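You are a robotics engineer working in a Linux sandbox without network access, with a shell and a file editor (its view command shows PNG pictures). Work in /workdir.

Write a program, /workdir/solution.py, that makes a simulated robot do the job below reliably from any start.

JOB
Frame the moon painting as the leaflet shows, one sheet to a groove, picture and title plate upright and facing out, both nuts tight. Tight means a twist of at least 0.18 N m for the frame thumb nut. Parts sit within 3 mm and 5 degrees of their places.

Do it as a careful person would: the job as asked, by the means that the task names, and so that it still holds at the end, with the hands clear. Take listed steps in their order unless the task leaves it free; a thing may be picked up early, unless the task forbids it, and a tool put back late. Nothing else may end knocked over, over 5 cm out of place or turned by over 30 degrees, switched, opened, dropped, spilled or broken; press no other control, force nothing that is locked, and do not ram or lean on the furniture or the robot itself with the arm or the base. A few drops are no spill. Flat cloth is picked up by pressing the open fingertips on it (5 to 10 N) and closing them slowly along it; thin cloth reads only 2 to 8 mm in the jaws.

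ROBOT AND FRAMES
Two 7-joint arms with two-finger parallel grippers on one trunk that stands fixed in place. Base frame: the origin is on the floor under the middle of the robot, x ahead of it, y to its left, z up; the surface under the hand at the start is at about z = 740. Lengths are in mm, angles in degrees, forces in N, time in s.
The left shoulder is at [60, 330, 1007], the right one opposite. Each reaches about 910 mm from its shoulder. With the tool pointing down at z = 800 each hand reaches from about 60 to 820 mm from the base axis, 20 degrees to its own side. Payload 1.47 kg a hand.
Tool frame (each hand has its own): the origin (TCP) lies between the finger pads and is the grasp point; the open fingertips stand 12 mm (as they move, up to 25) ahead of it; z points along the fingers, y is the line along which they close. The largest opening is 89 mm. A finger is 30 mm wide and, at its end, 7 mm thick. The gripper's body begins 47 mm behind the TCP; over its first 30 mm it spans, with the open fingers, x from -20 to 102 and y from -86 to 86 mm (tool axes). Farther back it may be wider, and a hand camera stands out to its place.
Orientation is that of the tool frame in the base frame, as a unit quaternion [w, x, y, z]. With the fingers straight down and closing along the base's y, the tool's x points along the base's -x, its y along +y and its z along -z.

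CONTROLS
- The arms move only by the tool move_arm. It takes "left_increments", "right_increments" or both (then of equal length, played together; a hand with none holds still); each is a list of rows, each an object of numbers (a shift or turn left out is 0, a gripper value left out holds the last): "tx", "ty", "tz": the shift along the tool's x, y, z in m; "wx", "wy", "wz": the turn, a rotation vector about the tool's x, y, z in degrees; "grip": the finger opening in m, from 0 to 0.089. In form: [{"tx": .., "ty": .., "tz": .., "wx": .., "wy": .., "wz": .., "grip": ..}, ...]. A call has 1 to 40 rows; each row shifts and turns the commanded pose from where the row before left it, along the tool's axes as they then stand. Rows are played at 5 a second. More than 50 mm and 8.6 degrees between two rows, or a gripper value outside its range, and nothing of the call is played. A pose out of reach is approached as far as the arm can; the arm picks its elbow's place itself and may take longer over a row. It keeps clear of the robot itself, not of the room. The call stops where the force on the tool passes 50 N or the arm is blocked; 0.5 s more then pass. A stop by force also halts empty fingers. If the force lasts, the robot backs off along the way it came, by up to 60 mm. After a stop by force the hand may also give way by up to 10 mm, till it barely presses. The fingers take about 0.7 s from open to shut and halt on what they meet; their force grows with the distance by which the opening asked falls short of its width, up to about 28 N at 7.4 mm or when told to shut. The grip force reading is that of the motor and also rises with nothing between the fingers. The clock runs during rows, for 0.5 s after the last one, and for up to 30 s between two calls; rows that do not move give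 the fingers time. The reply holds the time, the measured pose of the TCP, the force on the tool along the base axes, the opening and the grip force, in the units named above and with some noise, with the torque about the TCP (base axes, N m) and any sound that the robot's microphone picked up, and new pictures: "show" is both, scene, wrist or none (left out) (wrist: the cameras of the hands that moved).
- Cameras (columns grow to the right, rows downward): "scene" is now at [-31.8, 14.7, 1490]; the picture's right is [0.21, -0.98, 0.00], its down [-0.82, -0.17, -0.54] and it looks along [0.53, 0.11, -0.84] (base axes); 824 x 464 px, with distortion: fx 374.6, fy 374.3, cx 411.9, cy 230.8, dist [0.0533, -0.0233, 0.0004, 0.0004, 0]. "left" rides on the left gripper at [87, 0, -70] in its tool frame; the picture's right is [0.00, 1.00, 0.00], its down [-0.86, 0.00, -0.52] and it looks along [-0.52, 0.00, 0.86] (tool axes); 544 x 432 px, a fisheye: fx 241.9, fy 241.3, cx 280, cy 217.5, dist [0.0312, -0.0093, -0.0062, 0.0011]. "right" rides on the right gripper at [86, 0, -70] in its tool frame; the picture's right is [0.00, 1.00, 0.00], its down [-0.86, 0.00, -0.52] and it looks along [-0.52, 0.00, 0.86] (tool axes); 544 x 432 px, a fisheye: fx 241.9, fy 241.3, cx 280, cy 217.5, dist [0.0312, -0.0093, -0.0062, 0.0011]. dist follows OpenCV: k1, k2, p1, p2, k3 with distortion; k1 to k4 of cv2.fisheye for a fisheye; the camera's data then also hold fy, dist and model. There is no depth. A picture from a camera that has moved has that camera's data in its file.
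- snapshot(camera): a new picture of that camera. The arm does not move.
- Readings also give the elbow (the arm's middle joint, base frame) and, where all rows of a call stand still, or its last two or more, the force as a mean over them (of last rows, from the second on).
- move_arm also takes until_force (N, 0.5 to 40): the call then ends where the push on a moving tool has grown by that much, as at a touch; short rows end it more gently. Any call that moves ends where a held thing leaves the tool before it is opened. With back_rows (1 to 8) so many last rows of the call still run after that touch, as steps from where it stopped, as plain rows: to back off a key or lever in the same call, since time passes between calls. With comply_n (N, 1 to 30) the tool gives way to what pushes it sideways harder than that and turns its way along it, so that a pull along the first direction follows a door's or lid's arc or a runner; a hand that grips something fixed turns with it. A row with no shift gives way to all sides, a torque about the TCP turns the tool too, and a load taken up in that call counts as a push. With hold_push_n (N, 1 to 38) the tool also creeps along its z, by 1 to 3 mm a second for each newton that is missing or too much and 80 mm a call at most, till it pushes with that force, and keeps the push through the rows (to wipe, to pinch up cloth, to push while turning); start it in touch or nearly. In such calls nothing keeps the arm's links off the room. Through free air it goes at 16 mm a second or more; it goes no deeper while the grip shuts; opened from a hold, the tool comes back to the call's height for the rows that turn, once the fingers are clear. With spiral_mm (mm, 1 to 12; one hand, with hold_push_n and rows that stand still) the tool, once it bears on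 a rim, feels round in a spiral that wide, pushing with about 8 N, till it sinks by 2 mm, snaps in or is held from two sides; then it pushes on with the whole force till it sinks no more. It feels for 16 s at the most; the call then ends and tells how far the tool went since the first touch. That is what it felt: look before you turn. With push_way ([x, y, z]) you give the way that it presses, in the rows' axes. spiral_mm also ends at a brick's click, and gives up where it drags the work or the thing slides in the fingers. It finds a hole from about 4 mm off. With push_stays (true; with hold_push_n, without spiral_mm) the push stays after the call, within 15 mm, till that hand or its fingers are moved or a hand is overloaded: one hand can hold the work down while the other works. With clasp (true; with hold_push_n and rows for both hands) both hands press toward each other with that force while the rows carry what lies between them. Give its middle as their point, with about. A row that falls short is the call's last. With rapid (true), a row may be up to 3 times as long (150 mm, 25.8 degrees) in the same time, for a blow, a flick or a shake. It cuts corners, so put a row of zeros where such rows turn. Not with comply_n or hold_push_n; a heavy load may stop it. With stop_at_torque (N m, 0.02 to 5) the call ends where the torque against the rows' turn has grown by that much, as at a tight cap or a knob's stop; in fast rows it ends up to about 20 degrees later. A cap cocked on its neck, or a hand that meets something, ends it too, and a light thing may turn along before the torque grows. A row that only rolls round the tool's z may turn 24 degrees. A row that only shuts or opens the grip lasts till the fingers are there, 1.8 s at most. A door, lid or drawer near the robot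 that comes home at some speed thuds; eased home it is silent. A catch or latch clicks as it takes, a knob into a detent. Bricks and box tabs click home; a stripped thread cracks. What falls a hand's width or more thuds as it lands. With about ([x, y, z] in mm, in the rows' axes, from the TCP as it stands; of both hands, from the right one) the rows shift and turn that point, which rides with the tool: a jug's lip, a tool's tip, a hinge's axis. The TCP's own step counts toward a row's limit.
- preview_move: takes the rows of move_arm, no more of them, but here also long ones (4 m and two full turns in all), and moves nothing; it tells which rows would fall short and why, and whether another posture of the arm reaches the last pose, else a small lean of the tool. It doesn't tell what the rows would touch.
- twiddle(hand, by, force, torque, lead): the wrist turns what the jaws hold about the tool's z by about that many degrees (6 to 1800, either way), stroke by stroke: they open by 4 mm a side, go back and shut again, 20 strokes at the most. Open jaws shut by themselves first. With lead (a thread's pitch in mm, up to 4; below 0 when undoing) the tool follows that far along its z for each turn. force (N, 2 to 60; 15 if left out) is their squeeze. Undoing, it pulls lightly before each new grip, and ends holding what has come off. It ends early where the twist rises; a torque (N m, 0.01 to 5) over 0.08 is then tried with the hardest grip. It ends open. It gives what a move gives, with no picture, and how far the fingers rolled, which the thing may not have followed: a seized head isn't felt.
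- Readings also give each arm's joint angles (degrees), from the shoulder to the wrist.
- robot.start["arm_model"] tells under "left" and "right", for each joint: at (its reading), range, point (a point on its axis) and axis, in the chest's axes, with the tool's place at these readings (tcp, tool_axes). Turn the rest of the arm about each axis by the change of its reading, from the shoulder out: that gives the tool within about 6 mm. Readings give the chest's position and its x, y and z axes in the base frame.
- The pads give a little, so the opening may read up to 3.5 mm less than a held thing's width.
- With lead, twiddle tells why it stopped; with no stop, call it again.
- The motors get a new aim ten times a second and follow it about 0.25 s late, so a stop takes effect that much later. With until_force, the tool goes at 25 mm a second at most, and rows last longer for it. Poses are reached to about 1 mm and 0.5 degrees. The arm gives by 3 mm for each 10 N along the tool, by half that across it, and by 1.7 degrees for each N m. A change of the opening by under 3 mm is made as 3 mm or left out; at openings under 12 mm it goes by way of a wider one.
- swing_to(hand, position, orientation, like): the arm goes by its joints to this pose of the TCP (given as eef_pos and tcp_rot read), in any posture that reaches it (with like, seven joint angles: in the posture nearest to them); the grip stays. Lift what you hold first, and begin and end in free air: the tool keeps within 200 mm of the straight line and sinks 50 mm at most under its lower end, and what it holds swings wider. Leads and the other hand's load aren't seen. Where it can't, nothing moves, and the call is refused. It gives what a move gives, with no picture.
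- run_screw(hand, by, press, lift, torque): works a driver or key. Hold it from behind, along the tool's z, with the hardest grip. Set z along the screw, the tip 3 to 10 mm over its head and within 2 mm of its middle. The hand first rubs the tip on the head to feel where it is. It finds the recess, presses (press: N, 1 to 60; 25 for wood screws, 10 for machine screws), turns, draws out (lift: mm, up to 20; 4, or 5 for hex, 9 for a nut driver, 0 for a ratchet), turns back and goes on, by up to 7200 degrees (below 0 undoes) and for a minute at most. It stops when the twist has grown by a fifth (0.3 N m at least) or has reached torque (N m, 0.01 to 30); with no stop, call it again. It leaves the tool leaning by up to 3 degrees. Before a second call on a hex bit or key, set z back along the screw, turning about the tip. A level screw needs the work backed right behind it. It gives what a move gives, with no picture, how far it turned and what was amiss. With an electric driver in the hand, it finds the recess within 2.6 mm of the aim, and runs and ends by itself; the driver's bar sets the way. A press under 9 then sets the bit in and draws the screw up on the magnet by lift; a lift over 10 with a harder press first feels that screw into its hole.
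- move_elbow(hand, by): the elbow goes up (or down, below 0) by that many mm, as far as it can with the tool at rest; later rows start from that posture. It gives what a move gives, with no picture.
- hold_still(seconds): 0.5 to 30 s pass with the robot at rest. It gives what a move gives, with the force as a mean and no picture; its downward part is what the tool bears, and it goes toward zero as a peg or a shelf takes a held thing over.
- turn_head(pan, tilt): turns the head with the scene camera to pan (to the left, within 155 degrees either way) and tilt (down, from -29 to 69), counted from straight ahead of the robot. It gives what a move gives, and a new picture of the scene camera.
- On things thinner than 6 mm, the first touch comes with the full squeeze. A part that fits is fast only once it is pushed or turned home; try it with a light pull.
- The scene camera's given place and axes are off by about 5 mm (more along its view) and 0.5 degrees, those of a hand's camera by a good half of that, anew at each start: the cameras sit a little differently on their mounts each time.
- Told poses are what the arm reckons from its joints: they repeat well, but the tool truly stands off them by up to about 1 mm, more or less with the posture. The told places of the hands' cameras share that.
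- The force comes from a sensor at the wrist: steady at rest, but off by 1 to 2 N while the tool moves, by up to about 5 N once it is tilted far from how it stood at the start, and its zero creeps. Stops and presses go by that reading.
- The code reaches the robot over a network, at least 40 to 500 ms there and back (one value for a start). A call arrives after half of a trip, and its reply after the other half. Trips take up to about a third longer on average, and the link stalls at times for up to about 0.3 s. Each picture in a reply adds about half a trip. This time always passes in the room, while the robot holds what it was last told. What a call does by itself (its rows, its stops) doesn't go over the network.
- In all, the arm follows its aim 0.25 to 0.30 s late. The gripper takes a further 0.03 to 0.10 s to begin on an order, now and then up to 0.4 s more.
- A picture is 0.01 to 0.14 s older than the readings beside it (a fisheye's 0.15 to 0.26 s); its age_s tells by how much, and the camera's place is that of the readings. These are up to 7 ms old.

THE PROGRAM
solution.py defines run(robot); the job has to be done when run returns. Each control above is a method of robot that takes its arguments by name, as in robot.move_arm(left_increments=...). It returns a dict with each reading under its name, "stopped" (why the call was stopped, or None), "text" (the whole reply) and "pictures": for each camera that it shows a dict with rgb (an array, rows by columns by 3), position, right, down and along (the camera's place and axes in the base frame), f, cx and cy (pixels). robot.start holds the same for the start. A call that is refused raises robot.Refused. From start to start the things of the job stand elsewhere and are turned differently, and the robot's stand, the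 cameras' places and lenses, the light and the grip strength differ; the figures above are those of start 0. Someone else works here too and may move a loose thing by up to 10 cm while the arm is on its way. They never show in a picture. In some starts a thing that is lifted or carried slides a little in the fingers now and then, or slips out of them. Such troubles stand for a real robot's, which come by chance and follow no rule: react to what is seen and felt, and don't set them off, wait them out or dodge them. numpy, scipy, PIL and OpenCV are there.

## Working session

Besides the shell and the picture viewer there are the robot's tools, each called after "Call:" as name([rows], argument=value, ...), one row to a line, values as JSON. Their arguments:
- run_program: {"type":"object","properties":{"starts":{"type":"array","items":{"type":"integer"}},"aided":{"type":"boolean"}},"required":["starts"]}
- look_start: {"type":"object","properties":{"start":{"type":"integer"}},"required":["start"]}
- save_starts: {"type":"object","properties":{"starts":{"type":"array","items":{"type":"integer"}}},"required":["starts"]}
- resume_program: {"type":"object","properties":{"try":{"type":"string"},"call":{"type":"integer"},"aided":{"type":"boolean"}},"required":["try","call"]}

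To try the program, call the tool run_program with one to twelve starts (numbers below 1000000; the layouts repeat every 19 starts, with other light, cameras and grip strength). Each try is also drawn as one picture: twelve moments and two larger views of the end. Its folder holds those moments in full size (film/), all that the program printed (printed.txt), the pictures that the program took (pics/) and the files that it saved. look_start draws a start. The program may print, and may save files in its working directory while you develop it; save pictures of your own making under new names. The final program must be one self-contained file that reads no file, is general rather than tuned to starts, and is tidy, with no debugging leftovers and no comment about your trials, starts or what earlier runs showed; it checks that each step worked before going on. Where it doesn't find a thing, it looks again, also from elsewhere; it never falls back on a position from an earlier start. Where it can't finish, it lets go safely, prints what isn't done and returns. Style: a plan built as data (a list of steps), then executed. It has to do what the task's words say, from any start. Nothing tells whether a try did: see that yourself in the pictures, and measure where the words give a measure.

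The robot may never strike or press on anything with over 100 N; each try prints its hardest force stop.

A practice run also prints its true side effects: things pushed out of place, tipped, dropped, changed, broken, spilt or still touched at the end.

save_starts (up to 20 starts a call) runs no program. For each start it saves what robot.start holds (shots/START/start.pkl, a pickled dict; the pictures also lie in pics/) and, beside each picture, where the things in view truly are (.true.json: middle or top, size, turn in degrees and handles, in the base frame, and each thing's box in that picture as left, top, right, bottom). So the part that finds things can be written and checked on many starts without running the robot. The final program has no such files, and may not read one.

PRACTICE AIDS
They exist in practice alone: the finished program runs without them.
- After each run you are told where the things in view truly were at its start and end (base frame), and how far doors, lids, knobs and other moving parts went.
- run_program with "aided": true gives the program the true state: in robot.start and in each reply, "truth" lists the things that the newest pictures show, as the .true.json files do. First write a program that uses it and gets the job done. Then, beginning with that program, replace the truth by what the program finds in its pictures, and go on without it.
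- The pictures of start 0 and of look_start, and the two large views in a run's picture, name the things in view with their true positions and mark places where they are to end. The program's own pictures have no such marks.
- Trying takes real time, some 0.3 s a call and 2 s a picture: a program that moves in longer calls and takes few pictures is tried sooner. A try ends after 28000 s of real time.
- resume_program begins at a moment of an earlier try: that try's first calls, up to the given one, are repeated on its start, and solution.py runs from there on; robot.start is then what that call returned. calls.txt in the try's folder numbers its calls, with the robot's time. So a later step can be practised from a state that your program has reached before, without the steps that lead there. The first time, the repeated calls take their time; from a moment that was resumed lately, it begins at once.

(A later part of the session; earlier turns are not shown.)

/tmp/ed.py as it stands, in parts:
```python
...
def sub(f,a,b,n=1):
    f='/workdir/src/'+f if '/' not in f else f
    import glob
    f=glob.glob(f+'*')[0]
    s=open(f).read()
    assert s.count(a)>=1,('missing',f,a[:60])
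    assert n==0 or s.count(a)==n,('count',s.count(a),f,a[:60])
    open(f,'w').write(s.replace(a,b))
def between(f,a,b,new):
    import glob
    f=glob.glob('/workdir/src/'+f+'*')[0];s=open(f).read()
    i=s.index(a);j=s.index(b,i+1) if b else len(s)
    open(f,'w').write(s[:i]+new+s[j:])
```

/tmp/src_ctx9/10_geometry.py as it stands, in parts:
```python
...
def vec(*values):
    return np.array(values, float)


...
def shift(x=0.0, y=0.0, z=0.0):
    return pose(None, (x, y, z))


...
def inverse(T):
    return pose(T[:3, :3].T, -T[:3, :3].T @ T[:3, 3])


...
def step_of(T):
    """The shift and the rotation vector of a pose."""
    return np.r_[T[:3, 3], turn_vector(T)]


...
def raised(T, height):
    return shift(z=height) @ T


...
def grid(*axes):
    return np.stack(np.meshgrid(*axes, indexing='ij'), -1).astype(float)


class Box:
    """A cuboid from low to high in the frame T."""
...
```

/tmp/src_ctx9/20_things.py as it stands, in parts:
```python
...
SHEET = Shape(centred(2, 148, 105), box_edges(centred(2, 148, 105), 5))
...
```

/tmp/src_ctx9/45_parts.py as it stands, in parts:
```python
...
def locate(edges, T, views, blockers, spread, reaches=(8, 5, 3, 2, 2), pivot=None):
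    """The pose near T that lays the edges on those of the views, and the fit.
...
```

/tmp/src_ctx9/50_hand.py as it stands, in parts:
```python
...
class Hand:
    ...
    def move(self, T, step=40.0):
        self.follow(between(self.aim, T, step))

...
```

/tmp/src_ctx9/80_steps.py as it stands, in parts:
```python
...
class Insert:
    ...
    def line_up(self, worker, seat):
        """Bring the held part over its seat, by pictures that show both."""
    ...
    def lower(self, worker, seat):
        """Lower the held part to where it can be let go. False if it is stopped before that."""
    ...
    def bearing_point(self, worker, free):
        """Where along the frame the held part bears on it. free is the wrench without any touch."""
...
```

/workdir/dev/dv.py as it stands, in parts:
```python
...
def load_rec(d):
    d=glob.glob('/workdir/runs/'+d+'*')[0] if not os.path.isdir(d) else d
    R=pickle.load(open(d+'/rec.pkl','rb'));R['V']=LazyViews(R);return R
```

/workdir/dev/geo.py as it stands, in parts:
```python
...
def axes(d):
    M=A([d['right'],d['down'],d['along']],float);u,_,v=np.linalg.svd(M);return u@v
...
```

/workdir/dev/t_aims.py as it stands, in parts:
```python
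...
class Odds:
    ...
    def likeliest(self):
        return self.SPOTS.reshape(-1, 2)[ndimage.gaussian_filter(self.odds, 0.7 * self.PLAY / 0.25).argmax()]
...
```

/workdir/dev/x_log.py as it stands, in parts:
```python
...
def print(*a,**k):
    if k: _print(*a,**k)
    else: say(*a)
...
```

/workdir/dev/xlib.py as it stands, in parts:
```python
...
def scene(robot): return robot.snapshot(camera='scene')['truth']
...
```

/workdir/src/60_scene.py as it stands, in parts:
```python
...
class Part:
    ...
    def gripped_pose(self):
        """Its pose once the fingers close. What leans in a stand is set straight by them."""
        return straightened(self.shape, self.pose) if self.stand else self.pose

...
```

```bash
cd /workdir; cat src/80_steps.py src/90_plan.py; cat dev/x_log.py dev/x_slip.py; cat dev/t_aims.py
```

```text
# ---------------------------------------------------------------- the steps

# Shifts of the aim from one try to the next, across the frame and along it.
RETRIES = ((0, 0), (0, 0), (0.9, 0), (-0.9, 0), (0, 1.2), (0, -1.2), (1.5, 0), (-1.5, 0))
# Those for a nut, along the tool's x and y.
NUT_RETRIES = ((0, 0), (-1.4, 0), (1.4, 0), (-0.7, 1.2), (0.7, -1.2), (-0.7, -1.2), (0.7, 1.2), (-2.6, 0), (2.6, 0))
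# The path along which a part is rubbed over the rim of its pocket or slot, and how far it is turned to and fro.
RUBS = {SIDE: (((0, 0), (0, 0), (1.2, 0), (0, 1.2), (-1.2, 0), (0, -1.2), (0, 0)), 2.0),
        PLATE: (((0, 0), (0, 0), (0, 2), (0, -2), (1.2, -2), (1.2, 2), (-1.2, 2), (-1.2, -2), (0, 0)), 0.7)}
THREAD = 6.0                        # how far a nut has to be screwed down


class Insert:
    """A step: lower a part onto its seat on the foot.

    hover is the height over the seat at which it is lined up. aside is how far behind that the hand has to be
    for its camera to see the frame past the part.
    """

    def __init__(self, title, name, seat, hover, turns=(0,), aside=0.0):
        self.title, self.name, self.seat = title, name, seat
        self.hover, self.turns, self.aside = hover, turns, aside

    def is_done(self, scene):
        return scene.fitted(self.seat) is not None

    def attempt(self, worker):
        scene, parts = worker.scene, worker.scene.free(self.name)
        if not parts:
            raise Trouble(f'no {self.name} is to be seen')
        for part in parts:
            if not part.sure:
                worker.inspect(part)
        shape, goals = parts[0].shape, np.array([scene.foot @ self.seat @ turn(Z, yaw) for yaw in self.turns])
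        ready = [part for part in parts if part.ready]
        move = worker.choose(ready, FITTING[shape], goals, self.hover, release=24 * (shape is SHEET))
        if move is None:
            worker.set_right(parts[0])
            return
        seat = inverse(scene.foot) @ move.goal
        worker.take(move)
        worker.carry(raised(scene.foot @ shift(self.aside) @ seat, self.hover + 16))
        try:
            self.fit(worker, seat)
        except Slipped:
            if self.height(worker, seat) > self.hover - 8:
                raise
            worker.part_with()      # it was on its way in, and may have dropped onto its seat
            worker.withdraw(move.hand)
        else:
            worker.let_go()
        move.part.seat = seat
        scene.move_foot(scene.foot)
        worker.confirm(move.part, move.hand)

    def fit(self, worker, seat):
        """Try for the seat, with the aim shifted from try to try."""
        hand, shape, felt = worker.move.hand, worker.move.part.shape, 0.0
        for x, y in NUT_RETRIES if shape is NUT else RETRIES:
            self.line_up(worker, seat)
            free = hand.wrench
            if shape is NUT:
                x, y, _ = (inverse(worker.scene.foot) @ hand.pose)[:3, :3] @ (x, y, 0)
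            if self.lower(worker, shift(x, felt or y) @ seat):
                return
            if shape is SHEET:
                felt = np.clip(felt - np.clip(self.bearing_point(worker, free) / 50, -1.4, 1.4), -4.2, 4.2)
        hand.move(raised(hand.aim, self.hover - self.height(worker, seat)), 8)
        raise Trouble(f'the {self.name} does not go in')

    def line_up(self, worker, seat):
        """Bring the held part over its seat, by pictures that show both."""
        scene, hand = worker.scene, worker.move.hand
        if self.height(worker, seat) < self.hover - 3:
            hand.move(raised(hand.aim, self.hover - self.height(worker, seat)), 8)
        for tried in range(4):
            wanted = raised(scene.foot @ shift(self.aside) @ seat, self.hover) @ inverse(worker.held)
            if tried and distance(hand.aim, wanted) < 2.5 and angle(hand.aim, wanted) < 1:
                break
            if hand.settle(wanted, until_force=4):      # it has slid down in the fingers
                sag = max(self.height(worker, seat) - self.hover + 8, 0)
                worker.held = inverse(hand.pose) @ raised(hand.pose @ worker.held, -sag)
                hand.move(raised(hand.aim, 10))
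            view = hand.look()
            if not scene.track_foot([view], [box.at(hand.pose) for box in worker.load(hand)], search=True):
                raise Trouble('the frame is not where it was')
            worker.sight_held(view)
        if self.aside:
            hand.settle(raised(scene.foot @ seat, self.hover) @ inverse(worker.held))

    def height(self, worker, seat):
        """How far the held part is above its seat."""
        return (worker.move.hand.pose @ worker.held - worker.scene.foot @ seat)[2, 3]

    def lower(self, worker, seat):
        """Lower the held part to where it can be let go. False if it is stopped before that."""
        hand, shape = worker.move.hand, worker.move.part.shape
        goal, force = worker.scene.foot @ seat @ inverse(worker.held), 3.5
        release, slack = 0.0, 4.0 if shape is RAIL else 2.5
        if shape is SHEET:
            tips = min(box.at(inverse(worker.held)).skin(50)[:, 2].min() for box in finger_boxes(14))
            release = SHEET.high[2] - tips + 2
        for _ in range(4):
            heights = np.arange(release - 2.5 * (shape is not SHEET), self.height(worker, seat), 3)[::-1]
            hand.follow([raised(goal, height) for height in heights], until_force=force)
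            height = self.height(worker, seat)
            if height - release < slack:
                return True
            bottom = seat[2, 3] + height + shape.low[2]
            if shape in RUBS and height < 8:
                return self.find_pocket(worker, seat)
            if shape is PLATE or shape is SHEET and bottom > SIDE_TOP - 8:
                break
            if bottom > ROD_TOP - 14:
                hand.press(8)
                if shape is not NUT and self.height(worker, seat) > height - 1.5:
                    hand.press(6, spiral_mm=2.5)
                if shape is NUT or self.height(worker, seat) < slack:
                    return self.height(worker, seat) < slack
                goal = shift(*0.6 * (hand.pose @ worker.held - goal @ worker.held)[:2, 3]) @ goal
            elif force == 10:
                break
            force = 10
        return False

    def find_pocket(self, worker, seat):
        """Rub a side or the plate over the foot until it has sunk in. True if it has."""
        path, yaw = RUBS[worker.move.part.shape]
        for slide in np.diff(path, axis=0):
            worker.rub(4.5, worker.scene.foot[:3, :2] @ slide, yaw)
            if self.height(worker, seat) < 3.5:
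                worker.move.hand.press(5)
                break
        return self.height(worker, seat) < 2.5

    def bearing_point(self, worker, free):
        """Where along the frame the held part bears on it. free is the wrench without any touch."""
        hand, foot = worker.move.hand, worker.scene.foot
        for _ in range(5):
            hand.follow([raised(hand.aim, -0.7)] * 2)
            if (push := hand.wrench - free)[2] > 1.6:
                return 1000 * push[3:] @ foot[:3, 0] / push[2] + (inverse(foot) @ hand.pose)[1, 3]
        return 0.0


class Tighten:
    """A step: screw down the nut that sits on a rod."""

    def __init__(self, title, seat):
        self.title, self.seat = title, seat

    def is_done(self, scene):
        return scene.fitted(self.seat).tight

    def attempt(self, worker):
        nut = worker.scene.fitted(self.seat)
        hand = self.surround(worker, nut)
        for _ in range(5):
            if stopped := hand.call('twiddle', hand=hand.name, by=1300, force=15, torque=0.25, lead=1.0):
                break
        nut.seat = raised(nut.seat, self.seat[2, 3] - nut.seat[2, 3])
        worker.scene.move_foot(worker.scene.foot)
        nut.tight = 'rose to the torque' in stopped
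        hand.grip(44)
        hand.move(raised(hand.aim, 35))
        worker.confirm(nut, hand)

    def surround(self, worker, nut):
        """Bring the open fingers of the better placed hand round the nut. Gives that hand."""
        poses = np.array([levelled(nut.pose) @ pointing_down(0, 0, 20.5, yaw) for yaw in range(0, 360, 15)])
        costs = np.array([hand.effort(raised(poses, 35)) + np.abs(hand.roll(poses)) / 90 for hand in worker.hands])
        number, yaw = np.unravel_index(costs.argmin(), costs.shape)
        hand, goal = worker.hands[number], poses[yaw]
        if not worker.travel(hand, raised(goal, 35)):
            raise Trouble('the nut is out of reach')
        hand.grip(44)
        hand.settle(raised(goal, 20))
        view = hand.look()
        worker.scene.track_foot([view])
        T, fit = locate(NUT.edges, nut.pose, [view], [], (2, 2, 2, 0.1, 0.1, 1))
        goal[:2, 3] = (at_height(T, nut.pose[2, 3], view.eye) if fit.support > 0.5 else nut.pose)[:2, 3]
        hand.follow([raised(goal, height) for height in range(18, -1, -3)], until_force=5)
        return hand


# ---------------------------------------------------------------- the plan

NUT_SEATS = [shift(FRAME_X, y, SIDE_TOP + 14 + 7) for y in (ROD_Y, -ROD_Y)]

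PLAN = [
    Insert('left side', 'side', level(FRAME_X, POCKET_Y, FLOOR + 56, -90), hover=145),
    Insert('right side', 'side', level(FRAME_X, -POCKET_Y, FLOOR + 56, 90), hover=145),
    *[Insert(name, name, shift(FRAME_X + x, 0, FOOT_TOP + 52.5), hover=115)
      for name, x in zip(('backing board', 'painting', 'mount', 'pane'), GROOVES)],
    Insert('top rail', 'rail', shift(FRAME_X, 0, SIDE_TOP + 7), hover=35, turns=(0, 180), aside=55),
    Insert('left nut', 'nut', raised(NUT_SEATS[0], THREAD), hover=16, turns=range(0, 360, 15)),
    Tighten('left nut tight', NUT_SEATS[0]),
    Insert('right nut', 'nut', raised(NUT_SEATS[1], THREAD), hover=16, turns=range(0, 360, 15)),
    Tighten('right nut tight', NUT_SEATS[1]),
    Insert('title plate', 'plate', shift(SLOT_X, 0, FLOOR + 11), hover=16),
]


def execute(plan, worker):
    """Work at the first step that is not done, until none is left. After a trouble, recover first."""
    attempts, upset = dict.fromkeys(plan, 0), False
    while step := next((step for step in plan if not step.is_done(worker.scene)), None):
        attempts[step] += 1
        if attempts[step] > 20:
            raise Trouble(f'the step "{step.title}" keeps failing')
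        try:
            if upset:
                worker.recover()
            else:
                step.attempt(worker)
            upset = False
        except Trouble as trouble:
            print(f'{step.title}: {trouble}; looking again.')
            worker.take_note(trouble)
            upset = True


def run(robot):
    worker = Worker(robot)
    try:
        worker.survey()
        execute(PLAN, worker)
    except Trouble as trouble:
        left = itertools.dropwhile(lambda step: worker.scene and step.is_done(worker.scene), PLAN)
        print(f'Stopped: {trouble}. Not done: {", ".join(step.title for step in left)}.')
    worker.finish()


import pickle, sys, time, traceback
np.set_printoptions(precision=1,suppress=True,linewidth=200)
LOG=open('log.txt','w');ALL=open('all.txt','w');PICS=[];REC=[];CALLS=[0];W=[];T0=time.time()
def log(*a): print('[%d]'%CALLS[0],*a,file=LOG,flush=True)
_print=print
def say(*a): _print(*a); _print('[%d] SAY'%CALLS[0],*a,file=LOG,flush=True)
def print(*a,**k):
    if k: _print(*a,**k)
    else: say(*a)
_call=Hand.call
def call(self,control,**k):
    try: return _call(self,control,**k)
    finally:
        CALLS[0]+=1;r=self.reply;rows=k.get(self.name+'_increments',[])
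        _print(CALLS[0],self.name[0],sys._getframe(2).f_code.co_name,sys._getframe(3).f_code.co_name,len(rows),np.round(self.pose[:3,3],1).tolist(),np.round(turn_vector(self.pose@DOWN),2).tolist(),self.reading('joint angles').round().tolist(),file=ALL,flush=True)
        if r.get('stopped') or r.get('sound') or control!='move_arm' or 'until_force' in k or 'hold_push_n' in k or 'stop_at_torque' in k or np.linalg.norm(self.reading('contact_force'))>5 or self.reading('elbow')[2]<1000 or any('grip' in q for q in rows):
            log('  t%.0f'%r['t'],self.name[0],control[:4],len(rows),' '.join('%s=%s'%(q[:6],k[q]) for q in k if 'increments' not in q and q not in('hand','push_way','position','orientation')),'p',self.pose[:3,3],'F',self.reading('contact_force'),'T',self.reading('wrist_torque').round(2).tolist(),'op',self.opening,'elb %.0f'%self.reading('elbow')[2],(r.get('stopped') or '').replace('the force on the tool changed by as much as was asked','TOUCH').replace(' (left hand)','').replace(' (right hand)','').split('; the commanded')[0][:150],r.get('sound') or '')
Hand.call=call
_look=Hand.look
def look(self):
    v=_look(self);v.n=len(PICS);v.truth=self.reply.get('truth') or [];v.hand=self.name
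    PICS.append(dict(hand=self.name,picture=v.picture,opening=v.opening,truth=v.truth,told=self.mount.told,error=self.mount.error.copy(),why=sys._getframe(1).f_code.co_name,t=self.reply['t']));return v
Hand.look=look
SHAPES={'SIDE':SIDE,'RAIL':RAIL,'NUT':NUT,'SHEET':SHEET,'PLATE':PLATE,'FOOT':FOOT}
_locate=locate
def locate(edges,T,views,blockers,spread,reaches=(8,5,3,2,2),pivot=None):
    R,fit=_locate(edges,T,views,blockers,spread,reaches,pivot);who=sys._getframe(1).f_code.co_name
    if who=='fit_from': who='foot/'+sys._getframe(2+(sys._getframe(2).f_code.co_name=='<listcomp>')+1).f_code.co_name
    if who not in('pin_down','find_flat') and views:
        name=next((n for n,s in SHAPES.items() if s.edges is edges),'FOOT' if who.startswith('foot') else 'other');d=inverse(T)@R;e=''
        C=R@shift(z=77) if name=='FOOT' else R
        ts=[t for t in getattr(views[-1],'truth',[]) if np.linalg.norm(C[:3,3]-t['centre'])<25 and 'board' not in t['name'][8:] or t['name']=='backing board' and np.linalg.norm(C[:3,3]-t['centre'])<25]
        if ts:
            t=min(ts,key=lambda t:np.linalg.norm(C[:3,3]-t['centre']));e='err %s tilt %.1f/%d'%(C[:3,3]-t['centre'],min(tilt(R),180-tilt(R)),t['tilt'])
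        if who=='in_stand' or sys._getframe(2).f_code.co_name=='in_stand': STAND.append((R,fit.support,fit.count,e))
        elif who=='sight_held': HELD.append((R,fit.support,fit.count,e))
        else: log(who,name,'v',[v.n for v in views if hasattr(v,'n')][:3],'sup %.2f n %d'%(fit.support,fit.count),'d',(R-T)[:3,3],'%.1f'%angle(R,T),e)
        REC.append(dict(who=who,name=name,rows=edges.rows if name in('other','FOOT') and edges is not FRAME_EDGES else None,T=T,R=R,views=[getattr(v,'n',-1) for v in views],blockers=[(b.low,b.high,b.T) for b in blockers],spread=spread,reaches=reaches,pivot=pivot,support=fit.support))
    return R,fit
HELD=[]
_sh=Worker.sight_held
def sight_held(self,view,*a):
    HELD.clear();old=self.held
    try: return _sh(self,view,*a)
    finally:
        R=view.tool@self.held;h=min(HELD,key=lambda h:distance(h[0],R)+angle(h[0],R));d=self.held@inverse(old)
        log('held v',view.n,'sup %.2f n %d x%d'%(h[1],h[2],len(HELD)),'d',(self.held-old)[:3,3],turn_vector(d),h[3])
Worker.sight_held=sight_held
STAND=[]
_is=Scene.in_stand
def in_stand(self,part,views):
    STAND.clear();T,s=_is(self,part,views);h=max(STAND,key=lambda h:h[1])
    log('stand',part.name,[v.n for v in views][:3],'sup',[round(h[1],2) for h in STAND],'d',(T-part.pose)[:3,3],h[3]);return T,s
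Scene.in_stand=in_stand
_bp=Insert.bearing_point
def bearing_point(self,w,free):
    r=_bp(self,w,free);log('BEARS %.0f'%r,(w.move.hand.wrench-free).round(2).tolist());return r
Insert.bearing_point=bearing_point
_lo=Insert.lower
def lower(self,w,seat):
    r=_lo(self,w,seat);h=w.move.hand;log('LOWER',self.name,r,'aim',(seat-self.seat)[:2,3],'at',(inverse(w.scene.foot)@h.pose@w.held-self.seat)[:3,3],'turn',turn_vector(h.pose@w.held@inverse(w.scene.foot@seat)));return r
Insert.lower=lower
_take=Worker.take
def take(self,m):
    log('TAKE',m.part.name,m.hand.name,'lean %.0f>%.0f'%(tilt(m.pick@DOWN),tilt(m.stops[-1]@DOWN)),'slant %.0f op %.0f'%(angle(m.grasp.T,m.grasp.entry),m.grasp.opening),'feels'*m.grasp.feels,'w',m.grasp.width,'cost %.1f'%m.grasp.cost,'at',(inverse(self.scene.board)@m.part.pose)[:3,3],'tilt %.0f'%tilt(m.part.pose),'to',(inverse(self.scene.board)@m.goal)[:3,3],'t%.0f'%tilt(m.goal),'cpu %.0f'%time.process_time());return _take(self,m)
Worker.take=take
_fl=Scene.find_loose
def find_loose(self,views):
    r=_fl(self,views);log('FOUND',[(p.name,(inverse(self.board)@p.pose)[:3,3].round().tolist(),round(float(tilt(p.pose))),bool(p.sure)) for p in self.parts if p.seat is None and p.shape is not SHEET and not p.stand],'missing',r);return r
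Scene.find_loose=find_loose
TN={'backing board':'backing board','painting':'moon painting','mount':'window mount','pane':'acrylic pane','plate':'title plate'}
_ff=Scene.find_flat
def find_flat(self,part,views,scatters=()):
    T0=part.pose;r=_ff(self,part,views,scatters);t=[t for v in views for t in v.truth if t['name']==TN[part.name]]
    log('FLAT',part.name,r,'v',[v.n for v in views],'at',(inverse(self.board)@part.pose)[:3,3],'normal %.0f'%np.degrees(np.arccos(abs(part.pose[2,0]))),'stand'*bool(part.stand),t and 'err %s tilt %.0f/%d'%(part.pose[:3,3]-t[0]['centre'],tilt(part.pose),t[0]['tilt']))
    REC.append(dict(who='flat',name=part.name,T=T0,R=part.pose,views=[v.n for v in views],found=r));return r
Scene.find_flat=find_flat
_of=Scene.orient_flat
def orient_flat(self,part,views):
    _of(self,part,views);t=[t for v in views for t in v.truth if t['name']==TN[part.name]]
    if part.name in SIGNS: log('ORIENT',part.name,[round(float(SIGNS[part.name][0](v,part.pose,self.board)),2) for v in views if unit(part.pose[:3,3]-v.eye)@part.pose[:3,0]>0.3],'tilt %.0f/%s'%(tilt(part.pose),t and t[0]['tilt']),'facing %.1f'%(part.pose[:3,0]@self.board[:3,0]))
Scene.orient_flat=orient_flat
_ch=Worker.choose
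def choose(self,parts,*a,**k):
    m=_ch(self,parts,*a,**k)
    if m is None and parts:
        log('NO MOVE',parts[0].name,len(a[1]));REC.append(dict(who='nomove',name=parts[0].name,views=[],foot=self.scene.foot,parts=[(p.name,p.pose,p.seat,p is parts[0]) for p in self.scene.parts]))
    return m
Worker.choose=choose
_fn=Scene.find_near
def find_near(self,part,views):
    r=_fn(self,part,views);ts=[t for v in views for t in v.truth if np.linalg.norm(part.pose[:3,3]-t['centre'])<20]
    t=ts and min(ts,key=lambda t:np.linalg.norm(part.pose[:3,3]-t['centre']))
    log('NEAR',part.name,bool(r),'v',[v.n for v in views],'at',(inverse(self.board)@part.pose)[:3,3],'tilt %.0f'%tilt(part.pose),t and 'err %s /%d'%(part.pose[:3,3]-t['centre'],t['tilt']));return r
Scene.find_near=find_near
_init=Worker.__init__
def init(self,robot): _init(self,robot);W.append(self)
Worker.__init__=init
_run=run
def run(robot):
    try: _run(robot)
    except Exception: _print(traceback.format_exc()[-700:]);log(traceback.format_exc())
    sc=W[0].scene
    for p in PICS:
        p['picture']=dict(p['picture']);p['picture']['rgb']=cv2.imencode('.png',np.ascontiguousarray(p['picture']['rgb']))[1]
    pickle.dump(dict(pics=PICS,rec=REC,errors={h.name:h.mount.error for h in W[0].hands},board=sc and sc.board,foot=sc and sc.foot,leaflet=sc and sc.leaflet),open('rec.pkl','wb'))
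    log('END real %.0f cpu %.0f pics %d'%(time.time()-T0,time.process_time(),len(PICS)))

# dev: make parts fall on their first way to the frame
SLIPS=None
_carry=Worker.carry
def carry(w,goal):
    global SLIPS,RNG
    if SLIPS is None:
        RNG=np.random.default_rng(int(w.robot.start['pictures']['left']['rgb'].sum()))
        SLIPS=pick_slips(RNG);log('SLIPS',SLIPS)
    m,sc=w.move,w.scene;h=m.hand
    if m.part.name in SLIPS and sys._getframe(1).f_code.co_name=='attempt':
        k=SLIPS.pop(m.part.name);w.park(w.other(h))
        legs=next(h.ways(goal@inverse(w.held),gripper_boxes(h.opening)+w.load(h),sc.obstacles(m.part)+sc.grounds(),sc.airspace()))
        poses=[T for leg in legs for T in leg];n=len(legs[0])
        k=int(k*n) if k<1 else n+int((k-1)*len(legs[1]))
        rows=rows_through(h.aim,poses[:k+1]);rows[-1]['grip']=min(h.opening+28,89)/1000
        try: h.play(rows+[{}])
        except Slipped: pass
        h.least_opening=-np.inf;log('DROP',m.part.name,k,n,(inverse(sc.board)@h.pose@w.held)[:3,3])
        raise Slipped('INJECTED')
    return _carry(w,goal)
Worker.carry=carry
def pick_slips(rng):
    return {n:round(float(rng.uniform(0.2,1.6)),2) for n in ('painting','plate',str(rng.choice(['backing board','mount','pane'])))}
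from dv import *
class Odds:
    SPOTS = grid(np.arange(-3, 3.1, 0.25), np.arange(-6, 6.1, 0.25))
    PLAY = vec(0.9, 1.1)
    def __init__(self,sd=(1.0,1.2),nu=2.5,k=0.85,b=0.7):
        self.odds = (1 + ((self.SPOTS / sd) ** 2).sum(-1) / 3) ** -nu;self.k=k;self.b=b
    def likeliest(self):
        return self.SPOTS.reshape(-1, 2)[ndimage.gaussian_filter(self.odds, 0.7 * self.PLAY / 0.25).argmax()]
    def rule_out(self, spot, bearing):
        across, along = np.moveaxis((spot - self.SPOTS) / self.PLAY, 2, 0)
        self.odds *= 1 - self.k * np.exp(-across ** 4 - along ** 4)
        self.odds *= 1 + self.b * np.tanh(bearing / 50) * np.tanh(along / 1.5) * np.exp(-(across/self.w) ** 2)
    w=2
def trial(rng,mode,kind,n=12,**k):
    o=rng.normal((-0.3,0),(0.75,0.85))
    r=rng.random()
    if r<0.05: o[0]+=rng.choice([-1.6,1.6])
    elif r<0.10 and kind=='sheet': o[1]+=rng.normal(0,2.5)
    tol=vec(0.85,1.25) if kind=='sheet' else vec(0.85,0.85);felt=0;O=Odds(**k);bias=rng.normal((0.3,-0.1),0.25);devs=[vec(0,0)]
    for i in range(n):
        if mode=='old':
            L=RETRIES0 if kind=='sheet' else NUT0
            if i>=len(L): return 99
            aim=vec(L[i][0],felt or L[i][1])
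        else: aim=O.likeliest()-(np.mean(devs,0) if mode=='dev' else 0)
        at=aim+bias+rng.normal(0,0.4,2);d=(at-o)/tol
        if (np.abs(d).max()<1 if kind=='sheet' else np.hypot(*d)<1) and rng.random()>0.15: return i+1
        b=0
        if kind=='sheet':
            b=75*np.sign(d[1]) if abs(d[1])>1 and rng.random()<(0.9 if abs(d[0])<1 else 0.35) else rng.choice([-70,0,70])
            felt=np.clip(felt-np.clip(b/50,-1.4,1.4),-4.2,4.2)
        O.rule_out(at,b);devs.append(at-aim)
    return 99
RETRIES0 = ((0, 0), (0, 0), (0.9, 0), (-0.9, 0), (0, 1.2), (0, -1.2), (1.5, 0), (-1.5, 0))
NUT0 = ((0, 0), (-1.4, 0), (1.4, 0), (-0.7, 1.2), (0.7, -1.2), (-0.7, -1.2), (0.7, 1.2), (-2.6, 0), (2.6, 0))
for kind in ('sheet','nut'):
  for mode,k in (('old',{}),('new',{}),('dev',{}),('dev',dict(b=0)),('dev',dict(k=0.95)),('dev',dict(k=0.7)),('dev',dict(sd=(1.3,1.3)))):
    rng=np.random.default_rng(1);r=np.array([trial(rng,mode,kind,16,**k) for _ in range(2500)])
    print(kind,mode,k,'fail after 1,2,4,8,12,16:',np.round([100*(r>n).mean() for n in (1,2,4,8,12,16)],1))
```

```bash
cd /workdir; cat dev/ed.py dev/build.sh dev/dv.py; cat dev/t_sheetstat2.py; cat dev/t_pane.py; cat dev/t_flats.py; ls runs | tail -30; df -h /workdir | tail -1
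```

```text
import re
def sub(f,a,b,n=1):
    f='/workdir/src/'+f if '/' not in f else f
    import glob
    f=glob.glob(f+'*')[0]
    s=open(f).read()
    assert s.count(a)>=1,('missing',f,a[:60])
    assert n==0 or s.count(a)==n,('count',s.count(a),f,a[:60])
    open(f,'w').write(s.replace(a,b))
def between(f,a,b,new):
    import glob
    f=glob.glob('/workdir/src/'+f+'*')[0];s=open(f).read()
    i=s.index(a);j=s.index(b,i+1) if b else len(s)
    open(f,'w').write(s[:i]+new+s[j:])
#!/bin/bash
# build.sh [extra files]: concatenate the sources into solution.py
cd /workdir; cat src/*.py "$@" > solution.py; python3 -m py_compile solution.py && wc -l solution.py
import sys,glob,json,pickle,os
src=''.join(open(f).read() for f in sorted(glob.glob(os.environ.get('SRC','/workdir/src')+'/*.py')))
exec(compile(src,'src','exec'))
np.set_printoptions(precision=2,suppress=True,linewidth=170)
def loadpic(png):
    d=json.load(open(png.replace('.png','.json')));d['rgb']=cv2.imread(png)[:,:,::-1].copy();return d
def qpose(r,h):
    q=r[h+'_tcp_rot'];return pose(Rotation.from_quat([q[1],q[2],q[3],q[0]]).as_matrix(),r[h+'_eef_pos'])
def tile(ims,cols):
    H=max(i.shape[0] for i in ims);W=max(i.shape[1] for i in ims)
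    rows=(len(ims)+cols-1)//cols
    M=np.zeros((rows*H,cols*W,3),np.uint8)
    for k,i in enumerate(ims):
        if i.ndim==2: i=np.dstack([i]*3)
        M[k//cols*H:k//cols*H+i.shape[0],k%cols*W:k%cols*W+i.shape[1]]=i
    return M
def draw(view,terms=(),x=None,sc=2,crop=None,pts=None):
    im=cv2.resize(view.rgb[:,:,::-1],None,fx=sc,fy=sc,interpolation=cv2.INTER_CUBIC)
    for t in terms:
        if t.view is not view: continue
        px=view.pixels(place(t.where(x),t.points));m=t.misses(x)
        for p,mm,s in zip(px,m,t.strength):
            c=(0,255,0) if abs(mm)<0.9 and s>0.3 else (0,0,255)
            cv2.circle(im,tuple(int(round(a)) for a in (p+0.5)*sc-0.5),1 if sc>1.5 else 0,c,-1)
    if pts is not None:
        for p in view.project(pts): cv2.circle(im,tuple(int(round(a)) for a in (p+0.5)*sc-0.5),1 if sc>1.5 else 0,(255,0,255),-1)
    if crop: im=im[int(crop[1]*sc):int(crop[3]*sc),int(crop[0]*sc):int(crop[2]*sc)]
    return im
def ortho(view,T,ur,vr,sc=10,gr=5,gamma=0.7):
    U,V=np.meshgrid(np.arange(ur[0],ur[1],1/sc),np.arange(vr[0],vr[1],1/sc))
    m=view.project(place(T,np.stack([U,V,0*U],-1))).astype(np.float32)
    im=cv2.remap(view.rgb,m[...,0],m[...,1],cv2.INTER_CUBIC)[:,:,::-1].copy()
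    im=(255*(im/255.)**gamma).astype(np.uint8)
    if gr:
        for a in np.arange(np.ceil(ur[0]/gr)*gr,ur[1],gr):
            for b in np.arange(np.ceil(vr[0]/gr)*gr,vr[1],gr):
                cv2.circle(im,(int(round((a-ur[0])*sc)),int(round((b-vr[0])*sc))),1,(0,255,0),-1)
            cv2.putText(im,'%d'%a,(int((a-ur[0])*sc)-6,10),0,0.35,(0,255,255),1)
        for b in np.arange(np.ceil(vr[0]/gr)*gr,vr[1],gr): cv2.putText(im,'%d'%b,(0,int((b-vr[0])*sc)+4),0,0.35,(0,255,255),1)
    return im
def load_survey(d):
    S=pickle.load(open(d+'/survey.pkl','rb'))
    Ms={}
    for h,T in S['mounts'].items():
        m=Mount.__new__(Mount);m.told=T;m.error=np.eye(4);Ms[h]=m
    V=[View(p,Ms.get(h),o) for h,p,o in S['views']]
    return V,Ms,S['truth']
def tpose(t,dy=90): return level(*t['centre'],t['yaw']+dy)
def named(tr,n): return [t for t in tr if t['name']==n]
def P4(a): return level(a[0],a[1],a[2],a[3])
def edge_offsets(terms,x,minn=20,tol=1.8):
    import collections
    acc=collections.defaultdict(list)
    for t in terms:
        m=t.misses(x);T=t.where(x);base=t.view.pixels(place(T,t.points))
        D=np.stack([((t.view.pixels(place(T,t.points+0.1*e))-base)*t.normals).sum(1)/0.1 for e in np.eye(3)],1)
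        for p,mm,dd,s in zip(t.points,m,D,t.strength):
            ax=np.abs(dd).argmin() if np.abs(dd).min()<0.02 else None
            i=np.abs(t.edges.rows[:,:3]-p).sum(1).argmin(); ax=np.abs(t.edges.rows[i,3:6]).argmax()
            if s>.5 and abs(mm)<tol: acc[(getattr(t,'tag',''),'xyz'[ax],tuple(float(round(v,2)) for v in np.delete(p,ax)))].append(np.r_[np.delete(dd,ax),-mm])
    for k in sorted(acc):
        a=np.array(acc[k])
        if len(a)<minn: continue
        w=np.ones(len(a))
        for it in range(5):
            N=a[:,:2].T@(a[:,:2]*w[:,None])+0.3*np.eye(2);s=np.linalg.solve(N,a[:,:2].T@(w*a[:,2]));r=a[:,:2]@s-a[:,2];w=1/(1+(r/0.5)**2)
        print(k,len(a),'->',np.array(k[2])+s,'+-',0.4*np.sqrt(np.diag(np.linalg.inv(N))),'rms %.2f'%np.median(np.abs(r)))
def layout(s):
    th={}
    for c in ['scene','left','right']:
        for t in json.load(open(f'/workdir/shots/{s%19}/pics/000_{c}.true.json'))['things']: th[(t['name'],tuple(t['centre']))]=t
    return list(th.values())
_ls=load_survey
def load_survey(d):
    V,Ms,_=_ls(d);return V,Ms,layout(int(d.split('start')[1]))
SURVEYS={int(d.split('start')[1]):d for d in sorted(glob.glob('/workdir/runs/02[12]_start*'))}
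def calibrated(s,redo=False):
    d=SURVEYS[s];V,Ms,tr=load_survey(d);W=[v for v in V if v.mount]
    if redo or not os.path.exists(d+'/cal.pkl'):
        B0=find_board(W);B,F,sup=calibrate(W,B0)
        pickle.dump((B,F,sup,{k:m.error for k,m in Ms.items()},B0),open(d+'/cal.pkl','wb'))
    B,F,sup,E,B0=pickle.load(open(d+'/cal.pkl','rb'))
    for k in E: Ms[k].error=E[k]
    return dict(V=W,Ms=Ms,tr=tr,B=B,F=F,sup=sup,B0=B0,scene=V[0])
def xyz(T): return np.r_[T[:3,3],heading(T[:3,0])]
def why(w,part,T,opening,heights):
    poses=[backed_off(T,h) for h in heights];boxes=gripper_boxes(opening);obs=w.scene.obstacles(part)+w.scene.grounds()
    g=np.array([[clearance(poses,[b],[o]).min() for o in obs] for b in boxes]);i,j=np.unravel_index(g.argmin(),g.shape)
    return 'gap %.1f box %d vs %s at %s'%(g.min(),i,(2*obs[j].half).round(),(inverse(w.scene.board)@obs[j].middle)[:3,3].round())
class LazyViews:
    def __init__(s,R): s.R=R;s.Ms={};s.c={}
    def __len__(s): return len(s.R['pics'])
    def __getitem__(s,n):
        if isinstance(n,slice): return [s[i] for i in range(*n.indices(len(s)))]
        if n not in s.c:
            if len(s.c)>40: s.c.pop(next(iter(s.c)))
            p=s.R['pics'][n]
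            if p['hand'] not in s.Ms:
                m=Mount.__new__(Mount);m.told=p['told'];m.error=s.R['errors'][p['hand']];s.Ms[p['hand']]=m
            pic=dict(p['picture']);pic['rgb']=cv2.imdecode(pic['rgb'],1)
            v=View(pic,s.Ms[p['hand']],p['opening']);v.n=n;v.truth=p['truth'];v.why=p['why'];v.t=p['t'];v.hand=p['hand'];s.c[n]=v
        return s.c[n]
def load_rec(d):
    d=glob.glob('/workdir/runs/'+d+'*')[0] if not os.path.isdir(d) else d
    R=pickle.load(open(d+'/rec.pkl','rb'));R['V']=LazyViews(R);return R
import glob,re,sys,numpy as np,pickle
np.set_printoptions(precision=1,suppress=True,linewidth=200)
def nums(s): return np.array([float(x) for x in s.split()])
T=[];D={}
for d in sorted(glob.glob('/workdir/runs/03[2-9]*')+glob.glob('/workdir/runs/04*')):
    try: L=open(d+'/log.txt').read().split('\n')
    except: continue
    foot=None;name=None;fb=0;last=-1;k=0;out=[]
    for l in L:
        if 'TAKE' in l:
            m=re.search(r'TAKE (backing board|painting|mount|pane|nut|plate|side|rail) (\w)',l);name=m[1];hand=m[2];k+=1;first=True;n_try=0
        elif 'foot/line_up' in l and 'err' in l:
            n=l.split()[0];s=float(re.search(r'sup ([\d.]+)',l)[1])
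            if n!=last or s>fb+0.03: foot=nums(re.search(r'err \[([^\]]*)\]',l)[1]);fb=s;last=n
        elif 'held v' in l and 'err' in l:
            held=nums(re.search(r'err \[([^\]]*)\]',l)[1])
            if first and name in('backing board','painting','mount','pane'):
                m=re.search(r' d \[([^\]]*)\] \[([^\]]*)\]',l);out.append('%s%s %.1f/%.1f/%.1f'%(name[:4],hand.upper(),nums(m[1])[1],*nums(m[2])[[0,2]]))
            first=False
        elif 'LOWER' in l and name:
            at=nums(re.search(r' at \[([^\]]*)\]',l)[1]);aim=nums(re.search(r'aim \[([^\]]*)\]',l)[1]);tn=nums(re.search(r'turn \[([^\]]*)\]',l)[1])
            T.append(dict(run=d[-11:],k=k,n=n_try,name=name,hand=hand,ok='True' in l,at=at,aim=aim,rel=(held-foot)[:2],turn=tn,b=None));n_try+=1
        elif 'BEARS' in l: T[-1]['b']=float(l.split()[2])
    print(d[-11:],' '.join(out))
pickle.dump(T,open('/tmp/tries.pkl','wb'))
for grp in (('backing board','painting','mount','pane'),('nut',),('plate',)):
  for h in 'lr':
    S=[t for t in T if t['name'] in grp and t['hand']==h]
    if not S: continue
    F=[t for t in S if not t['ok']]
    print(grp[0],h,len(S),'ok',len(S)-len(F),'first ok %d/%d'%(sum(t['ok'] for t in S if t['n']==0),sum(t['n']==0 for t in S)))
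    if F: print('  at-aim (failed) first',np.mean([t['at'][:2]-t['aim'] for t in F if t['n']==0],0),'later',np.mean([t['at'][:2]-t['aim'] for t in F if t['n']] or [[0,0]],0),'sd',np.std([t['at'][:2]-t['aim'] for t in F],0))
    print('  at of successes',np.mean([t['at'][:2] for t in S if t['ok']],0),np.std([t['at'][:2] for t in S if t['ok']],0))
from dv import *
R=load_rec('035_start48');B=R['board'];V=R['V']
fl=[r for r in R['rec'] if r['who']=='flat' and r['name']=='pane'][0]
vs=[V[n] for n in fl['views']]
t=[t for t in vs[0].truth if t['name']=='acrylic pane'];print(t)
t=t[0];G=pose(None,t['centre'])@turn(Z,t['yaw']+90)@turn(Y,90)
print((inverse(B)@G)[:3,3])
ims=[]
for v in vs:
    u=v.project(G[:3,3]).astype(int);u0,v0=np.clip(u[0]-100,0,344),np.clip(u[1]-80,0,272)
    ims.append(draw(v,sc=2,crop=(u0,v0,u0+200,v0+160),pts=place(G,SHEET.skin(200))))
cv2.imwrite('/tmp/a.png',tile(ims,3))
from fake import *
GT={};[GT.update(pickle.load(open(f,'rb'))) for f in glob.glob('/workdir/dev/gt_*.pkl')]
SH=dict(side=SIDE,rail=RAIL,nut=NUT,plate=PLATE)
for s in map(int,sys.argv[1:]):
    R=load_rec('/workdir/runs/031_start%d'%s);B=R['board'];aft=[r for r in R['rec'] if r['who']=='after'][0];V=R['V'][aft['views'][0]:]
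    for r in R['rec']:
        if r['who']!='drop': continue
        sc=Scene(B);sc.move_foot(R['foot']);sc.leaflet=R['leaflet'];t0=time.time()
        for n,T in aft['parts']:
            if n=='side' or r['name']=='plate' and n!='plate': continue
            p=Part(n,SH.get(n,SHEET),T);p.stand=sc.stand_of(p.shape,T);sc.parts.append(p)
        hide=[Part(n,SH.get(n,SHEET),T) for (q,n),T in GT.items() if q==s and n!=r['name']]+[Part(n,SIDE,T) for n,T in aft['parts'] if n=='side']
        sc.parts+=hide
        p=Part(r['name'],SH.get(r['name'],SHEET),r['T']);sc.lost=[p];miss=sc.find_lost(V);G=GT[s,r['name']]
        sc.orient_flat(p,nearest_views(V,p.pose,6));p.sure=True
        sc.parts=[q for q in sc.parts if q not in hide]
        print(s,p.name[:5],'MISSING' if miss else 'err %.1f'%distance(p.pose,G),'stand' if p.stand else '','face up %.1f'%-p.pose[2,0],'%.0fs'%(time.time()-t0),flush=True)
        if miss: continue
        w=fake_worker(sc);t0=time.time();ms,ok=chain(w,next(q for q in PLAN if q.title.endswith(p.name)))
        print('     ',ok,' | '.join(ms[:len(ms)-ok]),'%.0fs'%(time.time()-t0))
031_start11
031_start19
031_start21
031_start23
031_start24
031_start25
031_start27
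031_start3
031_start5
031_start9
032_start38
032_start43
033_start39
033_start40
033_start42
033_start43
033_start44
033_start46
033_start50
033_start53
034_start38
034_start40
034_start44
034_start45
034_start47
034_start54
035_start48
035_start49
035_start51
035_start52
/dev/vda        252G  5.8G   76G   8% /
```

```bash
cd /workdir; cat > /tmp/e1.py <<'EOF'
exec(open('/workdir/dev/ed.py').read())
between('80','# Shifts of the aim from one try','# The path along which','')
sub('80','''class Insert:
''','''class Odds:
    """How likely a seat is to be off from where the pictures put it, across the frame and along it."""

    SPACING = 0.25
    SPOTS = grid(np.arange(-2.5, 2.6, SPACING), np.arange(-6, 6.1, SPACING))
    PLAY = vec(0.9, 1.1)            # how far off a part may be and still go in

    def __init__(self):
        self.odds = (1 + (self.SPOTS ** 2).sum(-1) / 4) ** -2.5
        self.errors = [vec(0, 0)]   # by how much the hand came off its aims

    def aim(self):
        best = ndimage.gaussian_filter(self.odds, 0.7 * self.PLAY / self.SPACING).argmax()
        return self.SPOTS.reshape(-1, 2)[best] - np.mean(self.errors, 0)

    def rule_out(self, aim, reached, bearing):
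        """Take in a try that failed. A part that bore on one end was probably too far toward that end."""
        self.errors.append(np.clip(reached - aim, -1, 1))
        across, along = np.moveaxis((aim + self.errors[-1] - self.SPOTS) / self.PLAY, 2, 0)
        self.odds *= 1 - 0.8 * np.exp(-across ** 4 - along ** 4)
        self.odds *= 1 + 0.7 * np.tanh(bearing / 50) * np.tanh(along / 1.5) * np.exp(-(across / 2) ** 2)


class Insert:
''')
between('80','        """Try for the seat, with the aim','        hand.move(raised(hand.aim, self.hover - self.height(worker, seat)), 8)\n        raise','''        """Try for the seat, each time where the tries before leave it likeliest."""
        hand, odds = worker.move.hand, Odds()
        for _ in range(12):
            self.line_up(worker, seat)
            free, aim = hand.wrench, odds.aim()
            if self.lower(worker, shift(*aim) @ seat):
                return
            reached = self.off_seat(worker, seat)[:2]
            odds.rule_out(aim, reached, self.bearing_point(worker, free) if self.name in SHEET_NAMES else 0)
''')
sub('80','''    def height(self, worker, seat):
        """How far the held part is above its seat."""
        return (worker.move.hand.pose @ worker.held - worker.scene.foot @ seat)[2, 3]
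''','''    def off_seat(self, worker, seat):
        """Where the held part is from its seat, in the foot's axes."""
        return (inverse(worker.scene.foot) @ worker.move.hand.pose @ worker.held - seat)[:3, 3]

    def height(self, worker, seat):
        return self.off_seat(worker, seat)[2]
''')
sub('80',"if self.name in SHEET_NAMES else 0","if shape is SHEET else 0")
sub('80',"hand, odds = worker.move.hand, Odds()","hand, shape, odds = worker.move.hand, worker.move.part.shape, Odds()")
sub('60',"if self.stand else self.pose","if self.stand and self.ready else self.pose")
EOF
python3 /tmp/e1.py; cat > dev/t_held.py <<'EOF'
from dv import *
# multi-start fits of held sheets
import collections
for d in sys.argv[1:]:
  for dd in sorted(glob.glob('/workdir/runs/'+d+'*')):
    R=load_rec(dd);out=[]
    for r in R['rec']:
        if r['who']=='sight_held' and r['name']=='SHEET':
            v=R['V'][r['views'][0]];bl=[Box(*b) for b in r['blockers']];res=[]
            t=[t for t in v.truth if np.linalg.norm(r['R'][:3,3]-t['centre'])<10]
            for y in (0,1.4,-1.4):
                T,f=locate(SHEET.edges,r['pivot']@shift(y=y)@inverse(r['pivot'])@r['T'],[v],bl,r['spread'],r['reaches'],r['pivot'])
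                res.append((f.support,(inverse(r['pivot'])@T)[1,3],step_of(inverse(r['pivot'])@T@inverse(r['T'])@r['pivot'])[[1,3,5]],t and (T[:3,3]-t[0]['centre'])@r['pivot'][:3,1]))
            if max(abs(a[1]-res[0][1]) for a in res)>0.4: print(dd[-11:],v.n,t and t[0]['name'],' | '.join('%.2f %s e%.1f'%(a[0],a[2].round(1),a[3] or 0) for a in res))
            else: out.append('%.2f/%.1f'%(res[0][0],res[0][3] or 0))
    print(dd[-11:],'same',' '.join(out))
EOF
cd dev; python3 t_held.py 035 034
```

```text
035_start48 same 0.91/0.5 0.88/0.0 0.87/0.5
035_start49 same 
035_start51 39 backing board 0.94 [-0.1  0.2  0.2] e0.5 | 0.92 [ 0.1  0.3 -0. ] e0.6 | 0.50 [-2.1  0.2 -0.3] e-1.5
035_start51 142 backing board 0.94 [ 0.   0.1 -0.1] e0.3 | 0.94 [ 0.   0.1 -0.1] e0.3 | 0.66 [-2.1 -0.1 -0.1] e-1.7
035_start51 169 moon painting 0.90 [ 0.1  0.4 -0.1] e-0.6 | 0.90 [ 0.1  0.4 -0.1] e-0.6 | 0.89 [-2.   0.3 -0.1] e-2.6
035_start51 173 window mount 0.76 [ 0.2  0.2 -0. ] e1.1 | 0.79 [ 0.3  0.3 -0. ] e1.1 | 0.61 [-0.5  0.  -0. ] e0.6
035_start51 180 acrylic pane 0.77 [ 0. -0. -0.] e0.4 | 0.77 [ 0.1  0.  -0.1] e0.4 | 0.83 [-2.1  0.2 -0.2] e-2.0
035_start51 same 0.92/0.3 0.95/0.2 0.62/1.3 0.88/0.9 0.90/1.0 0.96/0.9
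035_start52 43 moon painting 0.60 [ 0.6 -0.1  0.1] e1.9 | 0.69 [-1.6  0.2 -0. ] e-0.5 | 0.69 [-1.7  0.1 -0. ] e-0.5
035_start52 71 window mount 0.62 [-0.4  0.  -0.1] e0.1 | 0.54 [-0.  -0.1  0. ] e0.5 | 0.62 [-0.5  0.  -0. ] e0.0
035_start52 78 window mount 0.63 [-0.5  0.  -0.1] e-0.2 | 0.51 [0.1 0.1 0. ] e0.4 | 0.56 [-0.6  0.  -0. ] e-0.3
035_start52 82 acrylic pane 0.65 [ 0.6 -0.1  0.2] e1.1 | 0.76 [1.2 0.2 0.3] e1.4 | 0.92 [-1.6 -0.2  0.1] e-1.1
035_start52 83 acrylic pane 0.80 [0. 0. 0.] e1.5 | 0.66 [0.9 0.3 0.5] e2.2 | 0.96 [-2.2 -0.1 -0.1] e-0.7
035_start52 84 acrylic pane 0.65 [-0. -0.  0.] e1.5 | 0.69 [0.7 0.3 0.4] e2.1 | 0.94 [-2.3 -0.1 -0.1] e-0.6
035_start52 85 acrylic pane 0.71 [0.1 0.1 0.1] e1.2 | 0.64 [0.9 0.3 0.4] e1.8 | 0.99 [-2.2 -0.1 -0.1] e-1.0
035_start52 86 acrylic pane 0.70 [0.7 0.2 0.3] e2.2 | 0.72 [0.7 0.2 0.3] e2.3 | 0.66 [-0.1 -0.1 -0. ] e1.7
035_start52 87 acrylic pane 0.65 [0.2 0.2 0.2] e2.0 | 0.58 [1.2 0.2 0.5] e2.9 | 0.82 [-0.6 -0.1 -0.2] e1.4
035_start52 88 acrylic pane 0.76 [ 0.   0.1 -0. ] e1.7 | 0.61 [1.1 0.2 0.4] e2.7 | 0.73 [-0.6 -0.2 -0.3] e1.3
035_start52 89 acrylic pane 0.82 [ 0.7 -0.2  0.4] e2.3 | 0.60 [2.  0.3 0.3] e3.2 | 0.79 [-0.3  0.  -0.2] e1.2
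035_start52 107 acrylic pane 0.53 [ 0.4 -0.  -0.1] e0.0 | 0.53 [ 0.5 -0.  -0.1] e0.0 | 0.65 [-1.5  0.   0.1] e-1.9
035_start52 114 acrylic pane 0.62 [ 0.6 -0.1  0.2] e1.5 | 0.82 [1.3 0.2 0.4] e1.8 | 0.89 [-1.6 -0.2  0.1] e-0.7
035_start52 115 acrylic pane 0.68 [-0.1  0.   0. ] e1.7 | 0.64 [0.7 0.3 0.4] e2.3 | 0.95 [-2.3 -0.  -0.1] e-0.5
035_start52 116 acrylic pane 0.69 [ 0. -0.  0.] e1.8 | 0.64 [0.8 0.2 0.4] e2.4 | 0.95 [-2.2 -0.1 -0.1] e-0.4
035_start52 same 0.82/0.4 0.68/-1.1
034_start38 41 moon painting 0.87 [0.8 0.2 0.2] e0.4 | 0.57 [ 1.3 -0.1 -0.2] e1.1 | 0.48 [-1.5  0.1 -0.2] e-1.9
034_start38 45 window mount 0.72 [0.8 0.1 0.3] e-0.1 | 0.52 [ 1.2 -0.1 -0.1] e0.5 | 0.62 [-1.3  0.1 -0.3] e-2.2
034_start38 49 acrylic pane 0.95 [0.8 0.3 0.1] e0.6 | 0.95 [0.8 0.3 0.1] e0.7 | 0.92 [-2.5  0.  -0. ] e-2.4
034_start38 same 0.89/0.1
034_start40 same 0.88/-1.0 0.93/-0.8 0.85/-0.3 0.98/-0.8
034_start44 39 acrylic pane 0.93 [-0.1 -0.   0. ] e-0.7 | 0.50 [2.4 0.  0. ] e1.7 | 0.92 [-0.1 -0.1  0.1] e-0.7
034_start44 same 0.79/-0.8 0.92/-1.0 0.93/-0.8 0.93/-1.2 0.92/-1.0 0.93/-0.5 0.92/-0.6 0.96/-0.5 0.82/-1.2 0.83/-1.1
034_start45 48 acrylic pane 0.88 [0.2 0.  0.2] e0.1 | 0.86 [0.2 0.  0.1] e0.2 | 0.80 [-2.5  0.3  0.2] e-2.7
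034_start45 49 acrylic pane 0.93 [-0.1 -0.1  0.1] e0.5 | 0.93 [-0.  -0.1  0. ] e0.5 | 0.73 [-2.5  0.2  0.2] e-2.2
034_start45 50 acrylic pane 0.87 [ 0.  -0.1  0. ] e-0.3 | 0.78 [ 2.2 -0.1 -0.1] e1.8 | 0.74 [-2.5  0.2  0.2] e-3.1
034_start45 51 acrylic pane 0.87 [-0.   0.1 -0. ] e0.0 | 0.69 [ 2.  -0.1 -0.1] e2.2 | 0.77 [-2.6  0.4  0. ] e-2.8
034_start45 same 0.83/0.5 0.92/1.0 0.90/0.5 0.83/0.8 0.82/0.2 0.71/0.3
034_start47 35 acrylic pane 0.98 [-0.5  0.  -0.1] e0.5 | 0.80 [ 2.1 -0.1 -0.1] e3.2 | 0.94 [-0.5  0.  -0.1] e0.4
034_start47 36 acrylic pane 0.94 [ 0.  0. -0.] e0.1 | 0.81 [ 2.3 -0.3 -0.1] e2.6 | 0.94 [-2.6  0.1 -0.1] e-2.7
034_start47 same 0.92/0.2 0.65/-0.4 0.72/-0.5
034_start54 44 moon painting 0.62 [ 0.6  0.  -0.1] e0.2 | 0.81 [ 0.7  0.3 -0. ] e0.0 | 0.86 [-1.8  0.1 -0.2] e-2.3
034_start54 48 window mount 0.60 [ 0.7  0.1 -0. ] e-0.2 | 0.66 [1.1 0.  0.2] e0.3 | 0.78 [-1.4  0.2 -0. ] e-2.3
034_start54 52 acrylic pane 0.73 [ 0.7 -0.   0. ] e1.0 | 0.75 [ 0.8 -0.   0. ] e1.0 | 0.82 [-1.4  0.1  0.1] e-1.2
034_start54 same 0.90/0.3
```

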